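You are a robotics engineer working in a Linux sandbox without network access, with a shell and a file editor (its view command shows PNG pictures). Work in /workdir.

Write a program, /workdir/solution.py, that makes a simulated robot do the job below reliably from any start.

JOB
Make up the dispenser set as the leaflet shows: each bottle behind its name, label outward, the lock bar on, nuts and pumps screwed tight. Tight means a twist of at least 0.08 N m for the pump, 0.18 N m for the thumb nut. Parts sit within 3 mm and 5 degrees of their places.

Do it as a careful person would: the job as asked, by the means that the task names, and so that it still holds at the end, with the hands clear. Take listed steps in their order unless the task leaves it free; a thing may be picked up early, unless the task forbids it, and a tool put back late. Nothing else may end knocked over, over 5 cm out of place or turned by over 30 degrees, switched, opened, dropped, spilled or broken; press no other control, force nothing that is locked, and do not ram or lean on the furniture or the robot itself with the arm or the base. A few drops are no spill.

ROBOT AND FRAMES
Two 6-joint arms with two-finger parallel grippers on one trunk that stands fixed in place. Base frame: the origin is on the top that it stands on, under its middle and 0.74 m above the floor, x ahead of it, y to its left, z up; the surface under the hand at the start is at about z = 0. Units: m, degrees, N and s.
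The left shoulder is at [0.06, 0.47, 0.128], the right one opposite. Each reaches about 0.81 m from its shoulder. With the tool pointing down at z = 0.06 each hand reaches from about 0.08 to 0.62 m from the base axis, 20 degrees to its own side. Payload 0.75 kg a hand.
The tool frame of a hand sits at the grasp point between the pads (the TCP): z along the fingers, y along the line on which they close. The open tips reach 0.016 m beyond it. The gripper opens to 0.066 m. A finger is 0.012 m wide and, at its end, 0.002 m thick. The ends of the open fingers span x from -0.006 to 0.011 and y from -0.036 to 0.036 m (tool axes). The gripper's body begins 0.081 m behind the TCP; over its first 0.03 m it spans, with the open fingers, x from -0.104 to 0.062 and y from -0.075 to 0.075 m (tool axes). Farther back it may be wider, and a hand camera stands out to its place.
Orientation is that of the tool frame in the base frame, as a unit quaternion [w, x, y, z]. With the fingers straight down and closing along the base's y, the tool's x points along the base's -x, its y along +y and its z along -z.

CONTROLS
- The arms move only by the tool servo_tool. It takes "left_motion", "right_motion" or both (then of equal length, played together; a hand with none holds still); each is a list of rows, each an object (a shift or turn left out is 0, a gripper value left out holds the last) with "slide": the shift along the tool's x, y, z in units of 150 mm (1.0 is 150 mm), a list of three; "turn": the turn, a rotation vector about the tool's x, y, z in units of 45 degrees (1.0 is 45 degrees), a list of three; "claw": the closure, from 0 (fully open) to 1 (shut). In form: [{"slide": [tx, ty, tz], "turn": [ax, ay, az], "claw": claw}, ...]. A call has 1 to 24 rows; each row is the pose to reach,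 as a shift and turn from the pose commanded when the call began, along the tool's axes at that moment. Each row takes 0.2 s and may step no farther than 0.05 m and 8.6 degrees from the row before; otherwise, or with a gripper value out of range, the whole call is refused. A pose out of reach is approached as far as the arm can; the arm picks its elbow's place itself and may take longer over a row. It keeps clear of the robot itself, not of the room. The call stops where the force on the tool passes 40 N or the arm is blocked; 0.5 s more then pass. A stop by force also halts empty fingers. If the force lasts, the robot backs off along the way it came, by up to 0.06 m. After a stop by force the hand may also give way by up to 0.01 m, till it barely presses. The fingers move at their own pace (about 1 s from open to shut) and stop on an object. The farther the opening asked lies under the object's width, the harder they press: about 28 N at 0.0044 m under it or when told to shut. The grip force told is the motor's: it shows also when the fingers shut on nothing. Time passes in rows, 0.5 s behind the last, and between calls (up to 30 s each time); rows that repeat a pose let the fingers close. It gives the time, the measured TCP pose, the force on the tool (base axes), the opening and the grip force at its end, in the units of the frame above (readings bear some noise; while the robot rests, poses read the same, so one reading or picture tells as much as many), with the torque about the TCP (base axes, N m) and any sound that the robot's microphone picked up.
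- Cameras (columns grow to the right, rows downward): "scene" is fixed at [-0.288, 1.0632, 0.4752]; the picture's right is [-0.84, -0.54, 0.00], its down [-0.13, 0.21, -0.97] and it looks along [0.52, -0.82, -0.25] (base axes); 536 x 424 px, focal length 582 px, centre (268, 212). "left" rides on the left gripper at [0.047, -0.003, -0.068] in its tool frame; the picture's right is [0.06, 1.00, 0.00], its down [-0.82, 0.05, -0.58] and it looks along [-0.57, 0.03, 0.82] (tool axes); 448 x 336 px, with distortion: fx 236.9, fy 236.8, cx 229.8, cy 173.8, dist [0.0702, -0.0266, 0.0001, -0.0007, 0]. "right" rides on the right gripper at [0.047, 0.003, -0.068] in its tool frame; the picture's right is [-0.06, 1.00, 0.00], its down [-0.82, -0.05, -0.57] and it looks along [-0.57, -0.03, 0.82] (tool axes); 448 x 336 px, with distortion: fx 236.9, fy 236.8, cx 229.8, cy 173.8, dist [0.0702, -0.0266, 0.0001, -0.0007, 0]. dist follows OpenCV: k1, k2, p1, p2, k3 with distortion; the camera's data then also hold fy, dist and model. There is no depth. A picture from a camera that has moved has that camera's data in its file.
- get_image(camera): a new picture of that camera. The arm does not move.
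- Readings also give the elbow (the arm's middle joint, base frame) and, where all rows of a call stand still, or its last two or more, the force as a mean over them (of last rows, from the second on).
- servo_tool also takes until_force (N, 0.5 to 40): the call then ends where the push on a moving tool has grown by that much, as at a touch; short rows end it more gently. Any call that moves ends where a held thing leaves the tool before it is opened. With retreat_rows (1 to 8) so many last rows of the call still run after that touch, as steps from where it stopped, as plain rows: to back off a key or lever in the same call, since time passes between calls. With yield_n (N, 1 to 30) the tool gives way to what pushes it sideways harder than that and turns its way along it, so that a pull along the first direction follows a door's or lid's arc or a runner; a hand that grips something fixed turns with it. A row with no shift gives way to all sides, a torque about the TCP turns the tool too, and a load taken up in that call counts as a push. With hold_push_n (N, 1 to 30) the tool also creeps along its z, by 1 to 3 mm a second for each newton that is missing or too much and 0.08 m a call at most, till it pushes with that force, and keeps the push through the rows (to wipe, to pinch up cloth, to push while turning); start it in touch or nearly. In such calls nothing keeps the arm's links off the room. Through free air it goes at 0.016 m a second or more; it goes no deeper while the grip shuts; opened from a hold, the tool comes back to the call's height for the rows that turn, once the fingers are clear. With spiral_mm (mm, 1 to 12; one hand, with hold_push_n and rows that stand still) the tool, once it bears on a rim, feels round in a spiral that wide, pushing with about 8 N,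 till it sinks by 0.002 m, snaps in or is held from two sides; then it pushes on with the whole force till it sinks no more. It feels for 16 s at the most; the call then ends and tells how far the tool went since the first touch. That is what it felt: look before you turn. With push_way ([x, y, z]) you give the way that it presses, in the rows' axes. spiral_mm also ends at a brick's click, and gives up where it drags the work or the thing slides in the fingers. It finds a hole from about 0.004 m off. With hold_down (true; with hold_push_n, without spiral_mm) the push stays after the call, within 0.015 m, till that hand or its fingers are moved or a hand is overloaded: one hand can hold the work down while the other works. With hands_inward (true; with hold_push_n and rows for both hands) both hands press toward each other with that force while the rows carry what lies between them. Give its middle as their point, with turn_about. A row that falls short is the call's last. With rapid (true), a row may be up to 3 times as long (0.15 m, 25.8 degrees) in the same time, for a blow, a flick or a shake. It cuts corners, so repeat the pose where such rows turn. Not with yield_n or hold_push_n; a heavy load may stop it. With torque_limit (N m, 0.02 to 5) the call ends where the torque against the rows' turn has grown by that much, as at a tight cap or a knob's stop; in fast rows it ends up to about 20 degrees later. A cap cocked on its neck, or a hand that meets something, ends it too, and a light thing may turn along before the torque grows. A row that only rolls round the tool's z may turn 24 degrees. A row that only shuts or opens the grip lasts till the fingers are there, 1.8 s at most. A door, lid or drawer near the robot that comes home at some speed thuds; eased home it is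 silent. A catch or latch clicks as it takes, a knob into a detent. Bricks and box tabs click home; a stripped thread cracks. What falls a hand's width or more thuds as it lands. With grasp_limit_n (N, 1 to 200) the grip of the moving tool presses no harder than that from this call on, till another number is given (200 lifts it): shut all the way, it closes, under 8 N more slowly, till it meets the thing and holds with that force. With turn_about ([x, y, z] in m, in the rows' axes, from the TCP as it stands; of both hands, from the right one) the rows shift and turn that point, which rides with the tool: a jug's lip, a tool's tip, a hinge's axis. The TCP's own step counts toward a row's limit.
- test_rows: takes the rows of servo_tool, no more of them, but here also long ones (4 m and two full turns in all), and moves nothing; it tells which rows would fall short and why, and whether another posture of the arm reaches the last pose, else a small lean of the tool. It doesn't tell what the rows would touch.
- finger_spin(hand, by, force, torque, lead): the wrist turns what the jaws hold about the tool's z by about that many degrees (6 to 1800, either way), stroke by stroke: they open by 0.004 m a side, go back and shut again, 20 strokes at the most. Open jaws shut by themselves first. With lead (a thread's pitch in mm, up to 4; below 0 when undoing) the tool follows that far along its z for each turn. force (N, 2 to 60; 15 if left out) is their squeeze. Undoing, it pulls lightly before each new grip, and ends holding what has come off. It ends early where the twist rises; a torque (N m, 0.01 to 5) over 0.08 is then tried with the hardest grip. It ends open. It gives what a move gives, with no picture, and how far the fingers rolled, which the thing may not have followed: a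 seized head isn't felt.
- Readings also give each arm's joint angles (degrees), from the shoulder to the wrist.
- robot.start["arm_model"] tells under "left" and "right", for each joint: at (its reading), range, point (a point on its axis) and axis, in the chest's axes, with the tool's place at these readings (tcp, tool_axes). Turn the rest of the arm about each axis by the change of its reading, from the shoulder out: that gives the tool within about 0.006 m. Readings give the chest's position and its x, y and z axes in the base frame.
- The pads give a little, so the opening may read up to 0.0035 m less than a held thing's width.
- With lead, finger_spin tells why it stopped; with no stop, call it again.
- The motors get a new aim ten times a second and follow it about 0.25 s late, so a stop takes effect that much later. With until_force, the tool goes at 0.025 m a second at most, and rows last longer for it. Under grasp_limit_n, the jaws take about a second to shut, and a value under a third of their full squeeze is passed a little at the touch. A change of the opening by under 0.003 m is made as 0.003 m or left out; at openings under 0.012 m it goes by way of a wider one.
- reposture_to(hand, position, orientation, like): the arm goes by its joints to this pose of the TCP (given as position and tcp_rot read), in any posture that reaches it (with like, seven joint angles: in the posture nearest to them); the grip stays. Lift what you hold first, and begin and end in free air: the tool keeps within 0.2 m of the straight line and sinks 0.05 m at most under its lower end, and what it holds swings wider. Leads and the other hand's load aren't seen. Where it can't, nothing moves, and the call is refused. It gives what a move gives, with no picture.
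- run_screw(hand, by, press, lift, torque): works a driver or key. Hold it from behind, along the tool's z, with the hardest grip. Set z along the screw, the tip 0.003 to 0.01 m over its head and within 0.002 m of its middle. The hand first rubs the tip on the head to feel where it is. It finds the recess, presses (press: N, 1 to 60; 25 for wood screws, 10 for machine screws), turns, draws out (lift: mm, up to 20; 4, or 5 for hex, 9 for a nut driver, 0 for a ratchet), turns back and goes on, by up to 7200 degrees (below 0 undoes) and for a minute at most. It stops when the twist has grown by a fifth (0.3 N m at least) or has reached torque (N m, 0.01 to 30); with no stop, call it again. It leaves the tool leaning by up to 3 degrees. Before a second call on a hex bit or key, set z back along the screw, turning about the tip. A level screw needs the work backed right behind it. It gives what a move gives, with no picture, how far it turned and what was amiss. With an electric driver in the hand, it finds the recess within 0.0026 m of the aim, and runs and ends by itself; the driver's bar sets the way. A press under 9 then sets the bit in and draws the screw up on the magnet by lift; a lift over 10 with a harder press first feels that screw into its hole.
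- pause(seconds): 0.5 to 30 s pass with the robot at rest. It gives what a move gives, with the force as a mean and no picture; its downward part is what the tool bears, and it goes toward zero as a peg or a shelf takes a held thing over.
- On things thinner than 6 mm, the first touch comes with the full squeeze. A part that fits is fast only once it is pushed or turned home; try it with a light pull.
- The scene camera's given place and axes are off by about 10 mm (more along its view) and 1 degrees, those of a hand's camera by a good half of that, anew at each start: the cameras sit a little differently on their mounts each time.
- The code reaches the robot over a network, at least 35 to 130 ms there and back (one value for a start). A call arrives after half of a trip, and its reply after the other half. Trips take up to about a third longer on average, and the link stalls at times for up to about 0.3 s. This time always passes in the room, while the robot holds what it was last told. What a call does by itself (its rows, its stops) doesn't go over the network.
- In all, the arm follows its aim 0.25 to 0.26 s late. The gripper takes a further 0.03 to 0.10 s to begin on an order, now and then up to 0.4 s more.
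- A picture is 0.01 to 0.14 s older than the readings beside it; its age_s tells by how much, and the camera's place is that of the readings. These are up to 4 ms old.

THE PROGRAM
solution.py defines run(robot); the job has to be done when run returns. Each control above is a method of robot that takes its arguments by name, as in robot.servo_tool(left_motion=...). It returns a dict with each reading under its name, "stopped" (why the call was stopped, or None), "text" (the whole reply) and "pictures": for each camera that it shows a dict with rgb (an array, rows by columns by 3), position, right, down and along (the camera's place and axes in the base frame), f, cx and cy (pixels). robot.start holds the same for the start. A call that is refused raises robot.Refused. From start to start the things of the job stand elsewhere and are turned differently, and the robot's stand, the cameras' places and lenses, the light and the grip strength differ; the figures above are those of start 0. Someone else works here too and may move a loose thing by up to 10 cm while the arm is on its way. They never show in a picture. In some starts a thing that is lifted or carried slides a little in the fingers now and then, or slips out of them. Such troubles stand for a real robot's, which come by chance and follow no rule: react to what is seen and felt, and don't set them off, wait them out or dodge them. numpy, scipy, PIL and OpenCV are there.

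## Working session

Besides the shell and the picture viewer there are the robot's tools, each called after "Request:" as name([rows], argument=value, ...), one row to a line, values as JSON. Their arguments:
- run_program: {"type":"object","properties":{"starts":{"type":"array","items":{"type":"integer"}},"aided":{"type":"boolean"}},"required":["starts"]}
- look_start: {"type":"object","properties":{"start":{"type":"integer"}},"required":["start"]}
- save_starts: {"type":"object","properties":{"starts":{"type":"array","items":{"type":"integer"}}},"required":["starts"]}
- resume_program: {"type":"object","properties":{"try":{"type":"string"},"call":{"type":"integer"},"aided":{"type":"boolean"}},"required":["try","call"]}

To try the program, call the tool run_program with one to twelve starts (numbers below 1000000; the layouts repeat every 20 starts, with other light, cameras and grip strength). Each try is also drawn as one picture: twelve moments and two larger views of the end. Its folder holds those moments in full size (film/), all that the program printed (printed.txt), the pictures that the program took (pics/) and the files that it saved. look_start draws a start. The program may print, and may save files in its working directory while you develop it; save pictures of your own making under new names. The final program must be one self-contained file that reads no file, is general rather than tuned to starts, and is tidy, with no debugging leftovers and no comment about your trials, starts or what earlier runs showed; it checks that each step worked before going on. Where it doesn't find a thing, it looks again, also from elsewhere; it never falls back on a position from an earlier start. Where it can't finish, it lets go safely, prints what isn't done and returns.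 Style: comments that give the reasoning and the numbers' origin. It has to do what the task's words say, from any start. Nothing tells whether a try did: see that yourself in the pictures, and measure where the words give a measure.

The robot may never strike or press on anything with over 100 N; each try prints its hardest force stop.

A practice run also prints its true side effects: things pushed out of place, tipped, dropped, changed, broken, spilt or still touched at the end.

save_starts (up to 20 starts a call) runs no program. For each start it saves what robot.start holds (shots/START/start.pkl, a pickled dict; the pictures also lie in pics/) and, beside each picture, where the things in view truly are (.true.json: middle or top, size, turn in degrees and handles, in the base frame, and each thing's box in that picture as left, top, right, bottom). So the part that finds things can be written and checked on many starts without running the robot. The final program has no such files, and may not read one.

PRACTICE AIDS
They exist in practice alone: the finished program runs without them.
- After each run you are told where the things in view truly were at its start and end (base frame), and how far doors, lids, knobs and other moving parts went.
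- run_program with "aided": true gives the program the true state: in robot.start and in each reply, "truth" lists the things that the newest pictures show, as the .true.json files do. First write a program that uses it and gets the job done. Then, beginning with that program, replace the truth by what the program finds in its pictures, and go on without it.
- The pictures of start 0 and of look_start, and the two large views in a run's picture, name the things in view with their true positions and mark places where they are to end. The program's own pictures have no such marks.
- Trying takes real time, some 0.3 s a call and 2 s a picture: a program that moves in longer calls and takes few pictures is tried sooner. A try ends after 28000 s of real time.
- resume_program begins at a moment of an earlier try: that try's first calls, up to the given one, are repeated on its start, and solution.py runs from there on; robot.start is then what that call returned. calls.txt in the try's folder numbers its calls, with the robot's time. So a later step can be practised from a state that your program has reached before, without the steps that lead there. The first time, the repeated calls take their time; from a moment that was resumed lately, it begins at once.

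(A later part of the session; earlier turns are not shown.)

```bash
cd /workdir && cat dev/s30_parts.py dev/s40_belief.py dev/s50_arm.py
```

```text
# ---------------------------------------------------------------- the parts
# Sizes were measured in close pictures of the parts. Each part's frame has z up
# its axis and its front (names, label, nozzle) toward -y.

PITCH = 66 * MM             # from pocket to pocket
POST = 122 * MM             # from the stand's middle to each post
DECK = 35 * MM              # top of the stand's base
POCKET_FLOOR = 8 * MM
BAR_SEAT = 108 * MM         # the posts' shoulders
STUD_TIP = 128 * MM
BOTTLE_SHOULDER = 95 * MM
BOTTLE_TOP = 123 * MM
BAR_THICKNESS = 8 * MM
TUBE = 80 * MM              # a pump's dip tube, under its collar
TRAY_FLOOR = 6 * MM
RACK_TOP = 94 * MM

# Colours as ranges of hue (degrees), saturation and brightness; see View.coloured.
COLOURS = {
    "green": ((105, 175), (0.22, 9), (8, 256)),
    "white": ((-181, 181), (0, 0.19), (55, 256)),
    "orange": ((43, 63), (0.75, 9), (12, 256)),
    "brass": ((60, 90), (0.6, 9), (15, 256)),
    "red wood": ((15, 50), (0.25, 1.15), (8, 256)),
    "black": ((-181, 181), (0, 0.45), (0, 75)),
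    "blue": ((-165, -105), (0.2, 9), (12, 256)),
}


class Kind:
    """A sort of part. heart holds points inside it, which from every side lie within
    its outline; period is the turn about z after which its shape looks the same;
    shapes under tail show only while it is out of its holder."""

    def __init__(self, shapes, heart, period, tail=()):
        self.shape, self.whole = Group(shapes), Group([*shapes, *tail])
        self.skin, self.heart, self.period = self.whole.skin, np.array(heart) * MM, period
        self.middle = self.heart.mean(0) * (0, 0, 1)
        self.radius = np.linalg.norm(self.shape.skin[:, :2], axis=1).max()


def stand_kind():
    shapes = [Block(mm(-137, -40, 0), (137 * MM, 40 * MM, DECK), sunk=1.5 * MM)]
    for k in (-1, 0, 1):    # a pocket shows best at the foot of its chamfer
        corners = [(k * PITCH + i * 24.8 * MM, j * 24.8 * MM, DECK - 1.5 * MM)
                   for i, j in ((-1, -1), (1, -1), (1, 1), (-1, 1))]
        shapes.append(Mark(outline(corners, dark=1)))
    for x in (-POST, POST):
        shapes += [Rod(x, 0, 6 * MM, DECK, BAR_SEAT),
                   Rod(x, 0, 2.75 * MM, BAR_SEAT, STUD_TIP, rims=("top",))]
    return Kind(shapes, [(x, 0, 30) for x in (-100, 0, 100)], np.pi)


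STAND = stand_kind()
BOTTLE = Kind([Block(mm(-24, -24, 0), (24 * MM, 24 * MM, BOTTLE_SHOULDER), rounding=5 * MM),
               Rod(0, 0, 10.9 * MM, BOTTLE_SHOULDER + 2 * MM, BOTTLE_TOP, rims=("top",)),
               Mark(circle(0, 0, BOTTLE_TOP, 8.2 * MM, dark=1))],
              list(itertools.product((-17, 0, 17), (-17, 0, 17), (8, 35, 60, 88))), np.pi / 2)
BAR = Kind([Plate(mm(-137, -22, 0), (137 * MM, 22 * MM, BAR_THICKNESS), 1.5 * MM,
                  [(k * PITCH, 12.7 * MM) for k in (-1, 0, 1)] + [(-POST, 3.5 * MM), (POST, 3.5 * MM)])],
           list(itertools.product((-110, -95, -38, -28, 28, 38, 95, 110), (-14, 0, 14), (6,))), np.pi)
NUT = Kind([Rod(0, 0, *mm(13, 8, 19)), Rod(0, 0, *mm(7, 0, 8), rims=("foot",)),
            Mark(circle(0, 0, *mm(19, 3), dark=1))],
           list(itertools.product((-7, 0, 7), (-7, 7), (13, 17))), 0)
PUMP = Kind([Rod(0, 0, *mm(16, 0, 18), dark=1), Rod(0, 0, *mm(6, 18, 29), rims=(), dark=1),
             Rod(0, 0, *mm(11.5, 29, 39.5), dark=1), Block(mm(-3.3, -29, 32), mm(3.3, -11.5, 38.5))],
            list(itertools.product((-9, 0, 9), (-9, 0, 9), (4, 14)))
            + list(itertools.product((-6, 6), (-6, 6), (34,))) + [(0, -18, 35), (0, -25, 35)], 2 * np.pi,
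            tail=[Rod(0, 0, 3 * MM, -TUBE, 0, rims=())])


# ---------------------------------------------------------------- what is where
# The arms' readings are off by several degrees, so one Kalman filter holds a tree
# of frames (joint zeros, hands, cameras, parts), each with six unknown errors.
# Every fit in a picture ties a part to a camera and corrects them all.

class Belief:
    def __init__(self):
        self.frames, self.cov = [], np.zeros((0, 0))

    def add(self, frame):
        """Make room for a frame's errors, and return their place in the state."""
        self.frames.append(frame)
        self.cov = np.pad(self.cov, (0, 6))
        return slice(len(self.cov) - 6, len(self.cov))

    def chain(self, frame):
        """A frame's pose in the room, and how it moves (in its axes) with the errors."""
        if frame is None:
            return np.eye(4), np.zeros((6, len(self.cov)))
        T, H = self.chain(frame.parent)
        at, own = frame.local()
        H = adjoint(inverse(at)) @ H
        H[:, frame.span] += own
        return T @ at, H

    def between(self, camera, frame):
        """The frame as the camera should see it: pose, covariance and Jacobian."""
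        (A, Ha), (B, Hb) = self.chain(camera), self.chain(frame)
        at = inverse(A) @ B
        H = Hb - adjoint(inverse(at)) @ Ha
        return at, H @ self.cov @ H.T + spread_of(0.02, 0.01), H

    def learn(self, camera, frame, fit):
        _, spread, H = self.between(camera, frame)
        prior = np.linalg.inv(spread)
        gain = self.cov @ H.T @ prior
        for _ in range(3):      # errors of several degrees are not quite linear
            change = gain @ six(inverse(self.between(camera, frame)[0]) @ fit.at)
            for other in self.frames:
                other.correct(change[other.span])
        # However many edges agree, the shapes are true to only 0.3 mm and 0.15 degrees.
        floor = np.linalg.inv(spread_of(0.3, 0.15))
        info = fit.info - fit.info @ np.linalg.solve(fit.info + floor, fit.info)
        self.cov -= gain @ (spread - np.linalg.inv(prior + info)) @ gain.T
        self.cov = (self.cov + self.cov.T) / 2


class Frame:
    """A pose within a parent frame (None: the room), known but for a small error."""

    def __init__(self, belief, parent=None, at=np.eye(4), spread=0):
        self.belief, self.span = belief, belief.add(self)
        self.put(parent, at, spread)

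    def put(self, parent, at, spread):
        self.parent, self.at = parent, at
        self.belief.cov[self.span] = self.belief.cov[:, self.span] = 0
        self.loosen(spread)

    def attach(self, parent, spread):
        """Let it ride with another parent from where it is now."""
        self.put(parent, self.seen_from(parent), spread)

    def loosen(self, spread):
        self.belief.cov[self.span, self.span] += spread

    def fade(self, kept, spread):
        """Keep only this share of what is known about a passing error."""
        self.at = unsix(kept * six(self.at))
        self.belief.cov[self.span] *= kept
        self.belief.cov[:, self.span] *= kept
        self.loosen((1 - kept ** 2) * spread)

    def local(self):
        return self.at, np.eye(6)

    def correct(self, change):
        self.at = self.at @ unsix(change)

    @property
    def pose(self):
        return self.belief.chain(self)[0]

    def seen_from(self, other):
        return inverse(self.belief.chain(other)[0]) @ self.pose


class Thing(Frame):
    def __init__(self, belief, name, kind, colour):
        super().__init__(belief)
        self.name, self.kind, self.colour = name, kind, colour
        self.known = False

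    @property
    def middle(self):
        return carry(self.pose, self.kind.middle)

    def turn(self, angle):
        """Take another side for its front; the thing itself stays as it is."""
        half = upright(0, 0, 0, angle)
        self.at = self.at @ half
        back = adjoint(inverse(half))
        self.belief.cov[self.span] = back @ self.belief.cov[self.span]
        self.belief.cov[:, self.span] = self.belief.cov[:, self.span] @ back.T


# ---------------------------------------------------------------- arms

JOINTS = [0, 1, 3, 4, 5, 6]     # the third of the seven listed joints is fixed
GAPE = 66 * MM
DOWN = pose(turn=(0, np.pi, 0))
PADS = mm(2.5, 0, 0)            # the line midway between the fingertips, in the tool's frame
WRIST = (0, 0, -0.2)            # where the last three axes meet, in the tool's frame
# Upper arm and forearm span 0.604 m when straight; the arm still tracks well at 0.599.
STRETCH = 0.598
# A wall stands 0.08 m beyond the right shoulder, and the elbow is 0.07 m wide.
ELBOW_LIMIT = -0.497
# A joint rests this far behind its aim, whichever way it came. The figures are 0.7 of
# the measured play, since too much allowance would make a correction overshoot.
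PLAY = np.array([0.1, 0.38, 0.38, 0.1, 0.1, 0.35]) * DEG
# What joint zeros alone leave unexplained of the hand's true pose.
WANDER = spread_of((1.5, 1.5, 2.0), 0.3)


def hand_pose(position, heading, lean=0.0):
    """Fingers down, the camera looking toward heading, the tips leant that way."""
    return upright(*position, heading) @ pose(turn=(0, -lean, 0)) @ DOWN


def shifted(T, shift):
    return pose(shift) @ T


def raised(T, height):
    """The pose moved straight up to this height, if it is lower."""
    return shifted(T, UP * max(0, height - T[2, 3]))


def fingers(opening):
    """The outline of both fingers in the tool's frame, as the hand's camera sees it."""
    rows = []
    for s in (-1, 1):
        def at(x, y, z):
            return mm(x, 0, z) + (0, s * (opening / 2 + y * MM), 0)
        rows += [stroke(at(7.35, 0, 16), at(-2.35, 0, 16), (0, s, 0)),
                 stroke(at(7.35, 2, 16), at(13.7, 16.1, -16), (-1, 0, 0)),
                 stroke(at(-2.35, 0, 16), at(-15.2, 3.5, -20), (0, s, 0))]
    return Group([Mark(np.vstack(rows), (0, 0, -1))])


def finger_hulls(opening):
    """Points whose hull takes in a finger, with 1 mm to spare, for each finger."""
    hull = mm((6.2, -0.8, 17), (6.2, 4, 17), (-4.6, -0.8, 17), (-4.6, 4, 17), (14.5, -0.8, -24),
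              (14.5, 22, -24), (-19, 3, -24), (-19, 22, -24), (17, -0.8, -38), (17, 50, -30),
              (-35, 3, -60), (-35, 50, -60)) + (0, opening / 2, 0)
    return hull, hull * (1, -1, 1)


def hand_clearance(points, opening):
    """About how near these points (tool frame) come to fingers, body or camera."""
    x, y, z = points[:, 0], np.abs(points[:, 1]) - opening / 2, points[:, 2]
    back = np.clip(16 * MM - z, 0, 60 * MM)     # the fingers thicken behind their tips
    finger = np.max([z - 16 * MM, x - 7.5 * MM - 0.2 * back, -2.5 * MM - 0.35 * back - x,
                     0.09 * back - y, 0.9 * (y - 2 * MM - 0.44 * back)], axis=0)
    body = np.max([z + 81 * MM, x - 62 * MM, -104 * MM - x, np.abs(points[:, 1]) - 75 * MM], axis=0)
    camera = np.linalg.norm(points - mm(52, 0, -75), axis=1) - 20 * MM
    return np.min([finger, body, camera], initial=1.0)


class Joints(Frame):
    """The tool's frame as the joints place it; its errors are the joints' zeros."""

    def __init__(self, belief, model, chest):
        # Deviations as found by fitting the zeros to pictures of the stand.
        super().__init__(belief, spread=np.diag((np.array([2, 0.7, 0.7, 4, 2, 2.5]) * DEG) ** 2))
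        self.zeros = np.zeros(6)
        self.model_angles = np.array(model["at"])[JOINTS] * DEG
        self.limits = np.array(model["range"])[JOINTS] * DEG
        self.points = np.array(model["point"])[JOINTS] + chest
        self.axes = [unit(model["axis"][j]) for j in JOINTS]
        turn = Rotation.from_matrix(np.array(model["tool_axes"]).T).as_rotvec()
        self.model_tool = pose(np.array(model["tcp"]) + chest, turn)
        self.shoulder = self.points[1]
        self.angles = self.model_angles

    def forward(self, angles):
        """The tool's pose, its motion (in its axes) with each joint, and the joints' places."""
        T, axes, points = np.eye(4), np.empty((6, 3)), np.empty((6, 3))
        for j, angle in enumerate(angles - self.model_angles):
            axes[j], points[j] = T[:3, :3] @ self.axes[j], carry(T, self.points[j])
            step = pose(turn=self.axes[j] * angle)
            step[:3, 3] = self.points[j] - step[:3, :3] @ self.points[j]
            T = T @ step
        T = T @ self.model_tool
        back = T[:3, :3].T
        return T, np.vstack([back @ np.cross(axes, T[:3, 3] - points).T, back @ axes.T]), points

    def guess(self, T):
        """Angles to solve from: elbow up, the waist facing the wrist, the roll about right."""
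        def bearings(T):
            return np.array([heading_of(carry(T, WRIST) - self.shoulder), heading_of(T[:3, 0])])

        swing, turn = bearings(T) - bearings(self.model_tool)
        waist = self.model_angles[0] + self.axes[0][2] * swing
        roll = self.model_angles[5] + self.axes[5][2] * (turn - swing)
        return np.array([waist, 0.3, 1.2, 0, 1.6, roll])

    def backward(self, T, angles):
        """The angles nearest to these that bring the tool to T, or None."""
        for _ in range(25):
            now, J, _ = self.forward(angles)
            error = six(inverse(now) @ T)
            if np.abs(error).max() < 1e-5:
                return angles
            step = np.linalg.solve(J.T @ J + 1e-6 * np.eye(6), J.T @ error)
            angles = angles + step / max(1, np.abs(step).max() / 0.5)
        return None

    def local(self):
        return self.forward(self.angles + self.zeros)[:2]

    def correct(self, change):
        self.zeros = self.zeros + change


class Arm:
    """One arm, moved to true poses: joint zeros, sag and play are allowed for."""

    def __init__(self, robot, side, belief):
        self.robot, self.side, start = robot, side, robot.start
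        self.sign = 1 if side == "left" else -1
        self.joints = Joints(belief, start["arm_model"][side], np.array(start["chest position"]))
        self.hand = Frame(belief, self.joints, spread=WANDER)
        self.take(start)
        self.read_then = self.read()
        self.told_mount = inverse(self.read_then) @ View(start["pictures"][side]).told
        self.camera = Frame(belief, self.hand, self.told_mount, spread_of(4.5, 0.4))
        self.fingers = Frame(belief, self.hand, spread=spread_of(0.5, 0.1))
        self.aim = self.joints.angles       # the angles last commanded
        self.sag = np.zeros(6)              # how far under its aim each joint hangs
        self.held = None

    def take(self, reply):
        """Keep this arm's readings from a reply."""
        w, x, y, z = reply[self.side + "_tcp_rot"]
        T = pose(reply[self.side + "_position"], Rotation.from_quat([x, y, z, w]).as_rotvec())
        self.joints.angles = np.array(reply[self.side + "_joint angles"])[JOINTS] * DEG
        self.refine(T)
        self.opening = reply[self.side + "_opening"]
        self.squeeze = reply[self.side + "_finger_force"]

    def refine(self, T):
        """A read pose is finer than the joint readings, which come in 0.1 degrees."""
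        angles = self.joints.backward(T, self.joints.angles)
        if angles is not None:
            self.joints.angles = angles

    def read(self):
        return self.joints.forward(self.joints.angles)[0]

    @property
    def pose(self):
        return self.hand.pose

    def overreach(self, T):
        """How far the wrist would be beyond the arm's stretch."""
        return length(carry(T, WRIST) - self.joints.shoulder) - STRETCH

    def solve(self, T):
        """The readings at which the hand truly is at T, or None if it cannot get there."""
        if self.overreach(T) > 0:
            return None
        T = T @ inverse(self.hand.at)
        angles = self.joints.backward(T, self.joints.guess(T))
        if angles is None:
            return None
        angles = wrap(angles - self.joints.zeros)
        low, high = self.joints.limits.T
        if (angles < low + 3 * DEG).any() or (angles > high - 3 * DEG).any():
            return None
        return angles if self.joints.forward(angles)[2][2, 1] > ELBOW_LIMIT else None

    def eased(self, T, pivot=(0, 0, 0)):
        """T, leant about a point (tool axes) just enough to bring it within reach."""
        pivot = carry(T, pivot)
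        axis = unit(np.cross(pivot - self.joints.shoulder, UP))
        for lean in np.arange(0, 31, 0.5) * DEG:
            leant = pose(pivot, axis * lean) @ pose(-pivot) @ T
            if self.overreach(leant) <= 0:
                return leant
        return T

    def call(self, control, **options):
        """Run a control and keep its readings."""
        reply = getattr(self.robot, control)(**options)
        self.take(reply)
        if reply["stopped"]:    # the aim is then about where the arm is, or just that
            exact = "now the measured" in reply["stopped"]
            self.aim = self.joints.angles + (0 if exact else self.sag)
        return reply

    def play_rows(self, poses, aim, opening=None, **options):
        """Command these read poses, the last of which has the angles aim."""
        start = self.joints.forward(self.aim)[0]
        for first in range(0, len(poses), 24):
            rows, turn = [], np.zeros(3)
            for T in poses[first:first + 24]:
                step = six(inverse(start) @ T)
                # Past half a turn the rotation vector has to go on, not flip.
                if step[3:] @ turn < 0 and length(turn) > 2:
                    step[3:] *= 1 - 2 * np.pi / length(step[3:])
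                turn = step[3:]
                rows.append({"slide": (step[:3] / 0.15).tolist(), "turn": (turn / (45 * DEG)).tolist()})
                if opening is not None:
                    rows[-1]["claw"] = float(np.clip(1 - opening / GAPE, 0, 1))
            self.aim, start = aim, T
            reply = self.call("servo_tool", **{self.side + "_motion": rows}, **options)
            if reply["stopped"]:
                break
        return reply

    def go(self, *targets, opening=None, pace=None):
        """Move in straight lines through these true poses."""
        pace = pace or (0.022 if self.held else 0.035)      # m a row, of 0.05 allowed
        poses, aim, before = [], self.aim, self.joints.angles
        for T in targets:
            angles = self.solve(T)
            if angles is None:
                note("unreachable", T=T)  #DEV
                raise Trouble(f"the {self.side} hand cannot reach {T[:3, 3].round(3)}")
            new_aim = angles + self.sag + PLAY * np.clip((angles - before) / (0.1 * DEG), -1, 1)
            # Turning as the joints would takes the wrist the way round that it can go.
            blend = [self.joints.forward(aim + s * (new_aim - aim))[0] for s in np.linspace(0, 1, 7)]
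            turn = 6 * max(length(six(inverse(a) @ b)[3:]) for a, b in zip(blend, blend[1:]))
            way = blend[-1][:3, 3] - blend[0][:3, 3]
            count = int(max(length(way) / pace, turn / (8 * DEG))) + 1
            for s in np.arange(1, count + 1) / count:
                poses.append(self.joints.forward(aim + s * (new_aim - aim))[0])
                poses[-1][:3, 3] = blend[0][:3, 3] + s * way
            aim, before = new_aim, angles
        reply = self.play_rows(poses + poses[-1:], aim, opening)    # a still row to come to rest
        note("go", side=self.side, T=targets[-1], at=self.pose, stopped=reply["stopped"])  #DEV
        if reply["stopped"]:
            raise Trouble(f"the {self.side} arm was stopped: {reply['stopped'][:80]}")

    def settle(self, T, within=1.5 * MM, points=((0, 0, 0),), tries=6):
        """Correct in free air till these points (tool axes) are within so much of where T
        puts them, sideways, and twice that in height. The joints stick and slip by
        0.2 degrees, so this takes a few goes; it tells whether it got there."""
        for attempt in range(tries + 1):
            off = carry(self.pose, points) - carry(T, points)
            if np.linalg.norm(off * (1, 1, 0.5), axis=1).max() < within:
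                return True
            if attempt == tries:
                return False
            self.go(T)
            wanted = self.solve(T)
            self.sag += 0.7 * np.clip(wanted - self.joints.angles, -DEG, DEG)

    def set_fingers(self, opening):
        """Open or shut the fingers, and wait for them."""
        self.play_rows([self.joints.forward(self.aim)[0]], self.aim, opening)

    def relax(self):
        """Take the strain off the arm: aim at where it is."""
        aim = self.joints.angles + self.sag
        a, b = self.joints.forward(self.aim)[0], self.joints.forward(aim)[0]
        self.play_rows([a @ unsix(s * six(inverse(a) @ b)) for s in (0.25, 0.5, 0.75, 1)], aim)

    def view(self, picture=None):
        """A picture from the hand's camera, the fingers masked."""
        view = View(picture or self.robot.get_image(camera=self.side)["pictures"][self.side])
        self.refine(view.told @ inverse(self.told_mount))
        # The wander is alike in poses within about 0.2 m and 140 degrees of each other.
        moved = six(inverse(self.read_then) @ self.read())
        apart = length(moved[:3]) ** 2 / 0.2 ** 2 + length(moved[3:]) ** 2 / 2.5 ** 2
        self.hand.fade(np.exp(-apart / 2 - 0.005), WANDER)
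        self.read_then = self.read()
        view.arm, view.pose = self, self.camera.pose
        view.whole = view.free.copy()
        for hull in finger_hulls(self.opening):
            view.cover(carry(inverse(self.camera.at), hull))
        note("view", view=view)  #DEV
        return view
```

```bash
cd /workdir && cat dev/s60_scene.py dev/s70_moves.py dev/s80_stand.py dev/t1.py
```

```text
# ---------------------------------------------------------------- looking

# The fingers leave the upper half of a hand's picture free. This ray (tool axes)
# goes through the middle of that half.
EYE = mm(47, 0, -68)
SIGHT = np.array([-np.sin(17 * DEG), 0, np.cos(17 * DEG)])
DRAWS = np.random.default_rng(0).standard_normal((1500, 6))
DRAWS[0] = 0


class Rest:
    """A way in which a part can lie: its pose with its middle over the origin, the turn
    after which it looks the same, and how sure its height (mm) and tilt (degrees) are."""

    def __init__(self, at, period, height=2.5, tilt=0.5):
        self.at, self.period = at, period
        back = adjoint(inverse(pose(turn=six(at)[3:])))
        self.spread = back @ spread_of((20, 20, height), (tilt, tilt, 20)) @ back.T


def standing(kind, z, height=2.5):
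    return Rest(pose((0, 0, z)), kind.period, height)


class Scene:
    """The arms and the parts, and the means to find the parts in pictures."""

    def __init__(self, robot):
        self.belief = belief = Belief()
        self.left, self.right = self.arms = [Arm(robot, side, belief) for side in ("left", "right")]
        self.stand = Thing(belief, "stand", STAND, None)
        self.bottles = [Thing(belief, name + " bottle", BOTTLE, colour) for name, colour in
                        (("shampoo", "green"), ("conditioner", "white"), ("body wash", "orange"))]
        self.bar = Thing(belief, "lock bar", BAR, "red wood")
        self.nuts = [Thing(belief, "thumb nut", NUT, "brass") for _ in range(2)]
        self.pumps = [Thing(belief, "pump", PUMP, "black") for _ in range(3)]
        self.things = [self.stand, *self.bottles, self.bar, *self.nuts, *self.pumps]
        note("scene", scene=self)  #DEV

    def find_camera(self, view):
        """Find how the camera sits on the hand from the outline of the fingers."""
        arm, masked = view.arm, view.free
        view.free, view.maps = view.whole, {}
        expected, spread, _ = self.belief.between(arm.camera, arm.fingers)
        shape, steps = fingers(arm.opening), np.arange(-16, 17, 2) * MM
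        starts = view.search(shape, [(expected, list(itertools.product(steps, repeat=3)))], best=4)
        fit = max((view.fit(shape, at, spread, 10, expected) for at in starts), key=lambda f: f.match)
        view.free, view.maps = masked, {}
        note("fit", view=view, name="fingers", shape=shape, fit=fit, ok=fit.match > 0.6)  #DEV
        if fit.match > 0.6:
            self.belief.learn(arm.camera, arm.fingers, fit)
        return fit.match > 0.6

    def screens(self, thing):
        """The other parts, as what may hide this one (in its frame)."""
        back = inverse(thing.pose)
        return [Group([other.kind.shape], back @ other.pose, shows=False)
                for other in self.things if other.known and other is not thing]

    def judge(self, view, thing, starts, reach):
        """Fit the thing from each of these poses. Returns the best fit, rated from 0 to 1
        by its edges, its colour, and how far it lies from what was expected."""
        expected, spread, _ = self.belief.between(view.arm.camera, thing)
        screens = Group(self.screens(thing) + [Mark(np.empty((0, 9)))])
        loose = thing.parent is view.arm.hand or tilt_of(thing.pose) > 30 * DEG
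        shape = Group([thing.kind.whole if loose else thing.kind.shape, screens])
        fits = [view.fit(shape, at, spread, reach, expected) for at in starts]
        for fit in fits:
            off = six(inverse(expected) @ fit.at)
            fit.surprise = off @ np.linalg.solve(spread, off)
            fit.rating = fit.match * fit.count / (fit.count + 4) / (1 + (fit.surprise / 50) ** 2)
            if thing.colour:
                heart = thing.kind.heart
                heart = heart[~screens.hides(inverse(fit.at)[:3, 3], heart)]
                fit.share, count = view.share(thing.colour, carry(fit.at, heart))
                # A label covers up to half of a bottle.
                fit.rating *= min(1, fit.share / 0.55) if count > 2 else 0.8
            fit.shape = shape  #DEV
        return max(fits, key=lambda fit: fit.rating)

    def track(self, view, thing, least=0.5):
        """Look for the thing where it should be, and learn from what is seen."""
        expected, spread, _ = self.belief.between(view.arm.camera, thing)
        skin = thing.kind.shape.skin
        skin = skin[view.in_view(carry(expected, skin))[1]]
        if len(skin) < 10:
            return False
        # Search the likely poses first if its outline may be over a few px off.
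        draws = DRAWS @ np.linalg.cholesky(spread).T
        skin = skin[::len(skin) // 8]
        blur = np.array([view.project(carry(expected @ unsix(d), skin)) for d in draws[:20]]).std(0).max()
        starts = [expected]
        if blur > 2.5:
            shifts = 1.4 * draws[:int(min(25 * blur ** 2, 1500)), :3] @ expected[:3, :3].T
            turns = 1.2 * draws[:3 if thing.kind is NUT else 12, 3:]
            starts += view.search(thing.kind.shape, [(expected @ pose(turn=t), shifts) for t in turns], best=4)
        fit = self.judge(view, thing, starts, 10)
        note("fit", view=view, name=thing.name, shape=fit.shape, fit=fit, ok=fit.rating > least, thing=thing)  #DEV
        if fit.rating > least:
            self.belief.learn(view.arm.camera, thing, fit)
        return fit.rating > least

    def candidates(self, view, thing, rest, near, radius):
        """Poses in the room, within radius of near, at which the picture may show the thing."""
        kind, back = thing.kind, inverse(view.pose)
        middle = carry(rest.at, kind.middle)
        # Steps of 4 px in place, and as much at the thing's ends in turn.
        step = np.clip(4 * length(carry(back, np.r_[near[:2], middle[2]])) / view.f[0], 3 * MM, 6 * MM)
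        steps = np.arange(-radius, radius, step)
        places = np.array([(near[0] + x, near[1] + y, 0) for x in steps for y in steps])
        pixels, keep = view.in_view(carry(back, places + middle))
        if thing.colour:
            mask = cv2.blur((view.coloured(thing.colour) & view.free).astype(np.float32), (17, 17)) > 0.2
            i = np.rint(pixels[keep]).astype(int)
            keep[keep] = mask[i[:, 1], i[:, 0]]
        elif len(places):   # a large part may have its middle behind a finger
            keep[:] = True
        places = places[keep]
        reach = np.linalg.norm(carry(rest.at, kind.shape.skin)[:, :2], axis=1).max()
        yaws = np.linspace(0, rest.period, int(rest.period * reach / (2 * step)) + 1, endpoint=False)
        # The outline changes with the view, so it is worked out anew for each cell.
        cells = np.floor((places - np.r_[near[:2], 0]) / max(0.06, 2 * reach) + 0.5)
        trials = []
        for cell in np.unique(cells, axis=0):
            here = places[(cells == cell).all(1)]
            trials += [(back @ upright(*here.mean(0), yaw) @ rest.at, (here - here.mean(0)) @ back[:3, :3].T)
                       for yaw in yaws]
        return [view.pose @ at for at in view.search(kind.shape, trials, best=14)]

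    def find(self, view, thing, rests, near, radius, least=0.55):
        """Look for the thing anywhere within radius of near, resting in one of these ways."""
        thing.known, best = False, (least, None, None, None)
        taken = [other.middle for other in self.things if other.known and other.kind is thing.kind]
        for rest in rests:
            for at in self.candidates(view, thing, rest, near, radius):
                thing.put(None, at, rest.spread)
                fit = self.judge(view, thing, [inverse(view.pose) @ at], 12)
                middle = carry(view.pose @ fit.at, thing.kind.middle)
                if fit.rating > best[0] and all(length(middle - other) > 0.024 for other in taken):
                    best = fit.rating, fit, at, rest
        _, fit, at, rest = best
        if fit:
            thing.put(None, at, rest.spread)
            self.belief.learn(view.arm.camera, thing, fit)
            thing.known = True
        note("fit", view=view, name="find " + thing.name, shape=fit and fit.shape, fit=fit, ok=bool(fit), thing=thing)  #DEV
        return thing.known

    def clearance(self, T, opening, but=()):
        """How near a hand at T comes to the known parts, but for these."""
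        back = inverse(T)
        return min([hand_clearance(carry(back @ thing.pose, thing.kind.skin), opening)
                    for thing in self.things if thing.known and thing not in but], default=1.0)


def vantage(point, heading, distance, lean=0.0):
    """The hand's pose from which its camera sees this point from so far off."""
    T = hand_pose((0, 0, 0), heading, lean)
    return shifted(T, point - carry(T, EYE + distance * SIGHT))


# ---------------------------------------------------------------- getting about

HEADINGS = np.arange(0, 360, 15) * DEG


class Worker(Scene):
    """Moves that keep clear of the parts, and looks from where they can be seen."""

    def ceiling(self, arm):
        """The height at which the hand, with what it holds, passes 0.02 m over everything."""
        tops = [carry(t.pose, t.kind.skin)[:, 2].max() for t in self.things if t.known and t is not arm.held]
        hang = carry(arm.held.at, arm.held.kind.skin)[:, 2].max() if arm.held else 0
        return max(tops + [RACK_TOP + 0.04]) + max(hang, 16 * MM) + 0.02

    def travel(self, arm, T, opening=None):
        """Go up, across and down to T; the other arm first gets out of the way."""
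        other = self.right if arm is self.left else self.left
        if other.sign * other.pose[1, 3] < 0.28:
            self.park(other)
        self.cross(arm, T, opening)

    def cross(self, arm, T, opening=None):
        height = self.ceiling(arm)
        tip = arm.held.at[:3, 3] if arm.held else (0, 0, 0)
        ends = [arm.eased(raised(end, height), tip) for end in (arm.pose, T) if end[2, 3] < height - 0.004]
        arm.go(*ends, T, opening=opening)

    def park(self, arm):
        self.cross(arm, hand_pose((0.33, arm.sign * 0.32, max(0.24, self.ceiling(arm))), 0))

    def vantages(self, arm, point, heading, distance, lean=0.0):
        """Poses in reach and high enough from which to see a point, the best first."""
        height = self.ceiling(arm)
        for extra in (0, 12 * DEG, 24 * DEG):
            for turn in (0, 20, -20, 45, -45, 70, -70):
                T = raised(vantage(point, heading + turn * DEG, distance, lean + extra), height)
                if arm.solve(T) is not None:
                    yield T

    def look_at(self, arm, point, heading, distance, lean=0.0):
        """A picture of a point from about this heading, or None if it is out of sight."""
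        for T in self.vantages(arm, point, heading, distance, lean):
            self.travel(arm, T)
            return arm.view()
        return None

    def outward(self, arm, point):
        """The heading from the arm's shoulder to a point."""
        return heading_of(point - arm.joints.shoulder)


# ---------------------------------------------------------------- the stand

ON_TOP = Rest(np.eye(4), np.pi, height=0.7, tilt=0.15)
MAST_RADIUS = 0.05      # the foot of the camera mast, at the base's origin


class StandWork(Worker):
    def __init__(self, robot):
        super().__init__(robot)
        self.trays = np.empty((0, 3))   # points at which tray has been seen

    def calibrate(self, arm):
        """Find the camera on the hand; dark things behind the fingers can spoil a try."""
        view = arm.view(arm.robot.start["pictures"][arm.side])
        for heading in (-40, 0, -80, 40):
            if self.find_camera(view):
                return
            self.travel(arm, hand_pose((0.2, arm.sign * 0.12, 0.24), arm.sign * heading * DEG))
            view = arm.view()
        raise Trouble(f"the {arm.side} camera does not show its fingers")

    def find_stand(self, view, near):
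        """Search the picture for the stand within 0.13 m of a place."""
        before, known = self.stand.pose, self.stand.known
        if not self.find(view, self.stand, [ON_TOP], near, 0.13):
            self.stand.put(None, before, ON_TOP.spread)
            self.stand.known = known
            return False
        # Its shape is the same end for end; a shift by hand does not turn it right round.
        if abs(wrap(yaw_of(self.stand.pose) - yaw_of(before))) > 90 * DEG:
            self.stand.turn(np.pi)
        return True

    def survey_stand(self, arm, near, agreeing=2):
        """Look at the stand from several sides, till enough pictures in a row agree."""
        run = 0
        for turn, distance, lean in ((0, 0.36, 15), (-55, 0.3, 5), (45, 0.3, 15), (0, 0.27, 0),
                                     (-30, 0.42, 20), (25, 0.42, 20), (-70, 0.33, 10), (70, 0.33, 10)):
            point = self.stand.middle if run else np.r_[near[:2], DECK]
            heading = self.outward(arm, point) + arm.sign * turn * DEG
            view = self.look_at(arm, point, heading, distance, lean * DEG)
            if view is None:
                continue
            if self.stand.known and self.track(view, self.stand):
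                run += 1
                self.note_trays(view)
                if run >= agreeing:
                    return
            else:
                run = int(self.find_stand(view, point))
        raise Trouble("the stand was not found")

    def note_trays(self, view):
        blue = cv2.erode((view.coloured("blue") & view.free).astype(np.uint8), np.ones((5, 5), np.uint8))
        rays = view.ray(4 * np.argwhere(blue[::4, ::4])[:, ::-1]) @ view.arm.camera.pose[:3, :3].T
        eye, rays = view.arm.camera.pose[:3, 3], rays[rays[:, 2] < -0.5]
        points = eye + rays * (0.01 - eye[2]) / rays[:, 2:]
        self.trays = np.vstack([self.trays, points[(np.abs(points[:, 1]) < 0.2) & (points[:, 0] < 0.45)]])

    def spare_reach(self, at):
        """By how much the arms can do the job with upright hands on a stand at this pose.
        The left one brings the nuts to the posts, the right one the pumps to the pockets."""
        return -max(arm.overreach(hand_pose(carry(at, (s * x, 0, 0.165)), 0))
                    for arm, x in ((self.left, POST), (self.right, PITCH)) for s in (-1, 1))

    def berth(self):
        """The best pose for the stand: in both arms' reach, clear of mast and trays."""
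        def gap(at, points):
            local = np.abs(carry(inverse(at), points)[:, :2]) - mm(137, 40)
            return np.min(local.max(1), initial=1.0)

        def merit(at):
            # A tray may be brushed, and a few blue specks are not a tray.
            rooms = gap(at, np.zeros((1, 3))) - MAST_RADIUS - 0.005, gap(at, self.trays) + 0.005
            return min(self.spare_reach(at), max(min(rooms), 0.004)) + 0.1 * min(*rooms, 0.03)

        return max((upright(x, y, 0, yaw * DEG) for x in np.arange(0.2, 0.25, 0.005)
                    for y in np.arange(-0.01, 0.06, 0.005) for yaw in range(-10, 21, 5)), key=merit)

    def bring_stand(self):
        """The arms' reaches overlap only in a strip before the mast, so the stand is
        drawn there by its posts: it is too heavy to lift."""
        goal = self.berth()
        note("berth", goal=goal, spare=self.spare_reach(goal))  #DEV
        for _ in range(7):
            at = self.stand.pose
            if self.spare_reach(at) > 0.003:
                return
            # The nearer post leads and the other trails; that one is then swung into line.
            ends = sorted((-POST, POST), key=lambda x: length(carry(at, (x, 0, 0)) - carry(goal, (-POST, 0, 0))))
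            ways = [carry(goal, (to, 0, 0)) - carry(at, (x, 0, 0)) for x, to in zip(ends, (-POST, POST))]
            k = int(length(ways[0]) < 0.03 and length(ways[1]) > length(ways[0]))
            try:
                self.drag(ends[k], carry(goal, ((-POST, POST)[k], 0, 0)))
            except Trouble as trouble:
                note("trouble", text=str(trouble))  #DEV
                self.let_go()
                self.survey_stand(self.left, self.stand.middle)
        raise Trouble("the stand could not be brought within reach")

    def drag(self, end, to):
        """Take the post at this end low down, and draw it to a place."""
        stand = self.stand

        def grip(point, heading, height=0.066):     # the stud then ends 0.019 m under the palm
            return hand_pose((*point[:2], height), heading) @ pose(-PADS)

        post = carry(stand.pose, (end, 0, 0))
        arm = min(self.arms, key=lambda arm: max(arm.overreach(grip(p, 0)) for p in (post, to)))
        inward = heading_of(stand.middle - post)
        headings = [h for h in sorted(HEADINGS, key=lambda h: abs(wrap(h - inward)))
                    if all(arm.solve(grip(p, h + d * DEG)) is not None for p in (post, to) for d in (-15, 15))]
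        if not headings:
            raise Trouble("the stand is out of reach")
        heading = headings[0]
        self.travel(arm, arm.eased(grip(post, heading, self.ceiling(arm))), GAPE)
        if not self.track(arm.view(), stand):
            raise Trouble("the stand is no longer where it was seen")
        post = carry(stand.pose, (end, 0, 0))
        arm.go(arm.eased(grip(post, heading, 0.15)), grip(post, heading, 0.075), pace=0.02)
        arm.settle(grip(post, heading), 2.5 * MM)
        arm.set_fingers(0)
        if not 7 * MM < arm.opening < 14 * MM:
            raise Trouble("the fingers missed the post")
        try:
            # The arm gives some 0.03 m under the drag, so it is sent on by what is missing.
            aim = to
            for _ in range(4):
                arm.go(arm.eased(grip(aim, heading)), pace=0.012)
                missing = (to - carry(arm.pose, PADS)) * (1, 1, 0)
                if length(missing) < 4 * MM or length(aim + missing - to) > 0.06:
                    break
                aim = aim + 0.9 * missing
        finally:
            self.let_go()
            # The other end has followed the post about as a trailer would.
            now, far = carry(arm.pose, PADS) * (1, 1, 0), carry(stand.pose, (-end, 0, 0))
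            for s in np.linspace(0, 1, 20):
                hitch = post + s * (now - post)
                far = hitch + 2 * POST * unit(far - hitch)
            stand.put(None, upright(*(now + far) / 2, heading_of((now - far) * end)),
                      spread_of((8, 20, 0.7), (0.15, 0.15, 7)))
            note("dragged", at=stand.pose)  #DEV
        self.survey_stand(arm, stand.middle, 1)

    def let_go(self):
        for arm in self.arms:
            if arm.opening < GAPE - 5 * MM:
                arm.relax()
                arm.set_fingers(GAPE)
def run(robot):
    job = StandWork(robot)
    for arm in job.arms: job.calibrate(arm)
    job.survey_stand(job.left, np.array([0.37, 0.03, 0]), 3)
    job.survey_stand(job.right, job.stand.middle, 3)
    job.bring_stand()
    for arm in job.arms:
        v=job.look_at(arm, job.stand.middle, -arm.sign*90*DEG, 0.25, 25*DEG); job.track(v,job.stand)
    job.park(job.right)
    print(_p(job.stand.pose), job.spare_reach(job.stand.pose))
```

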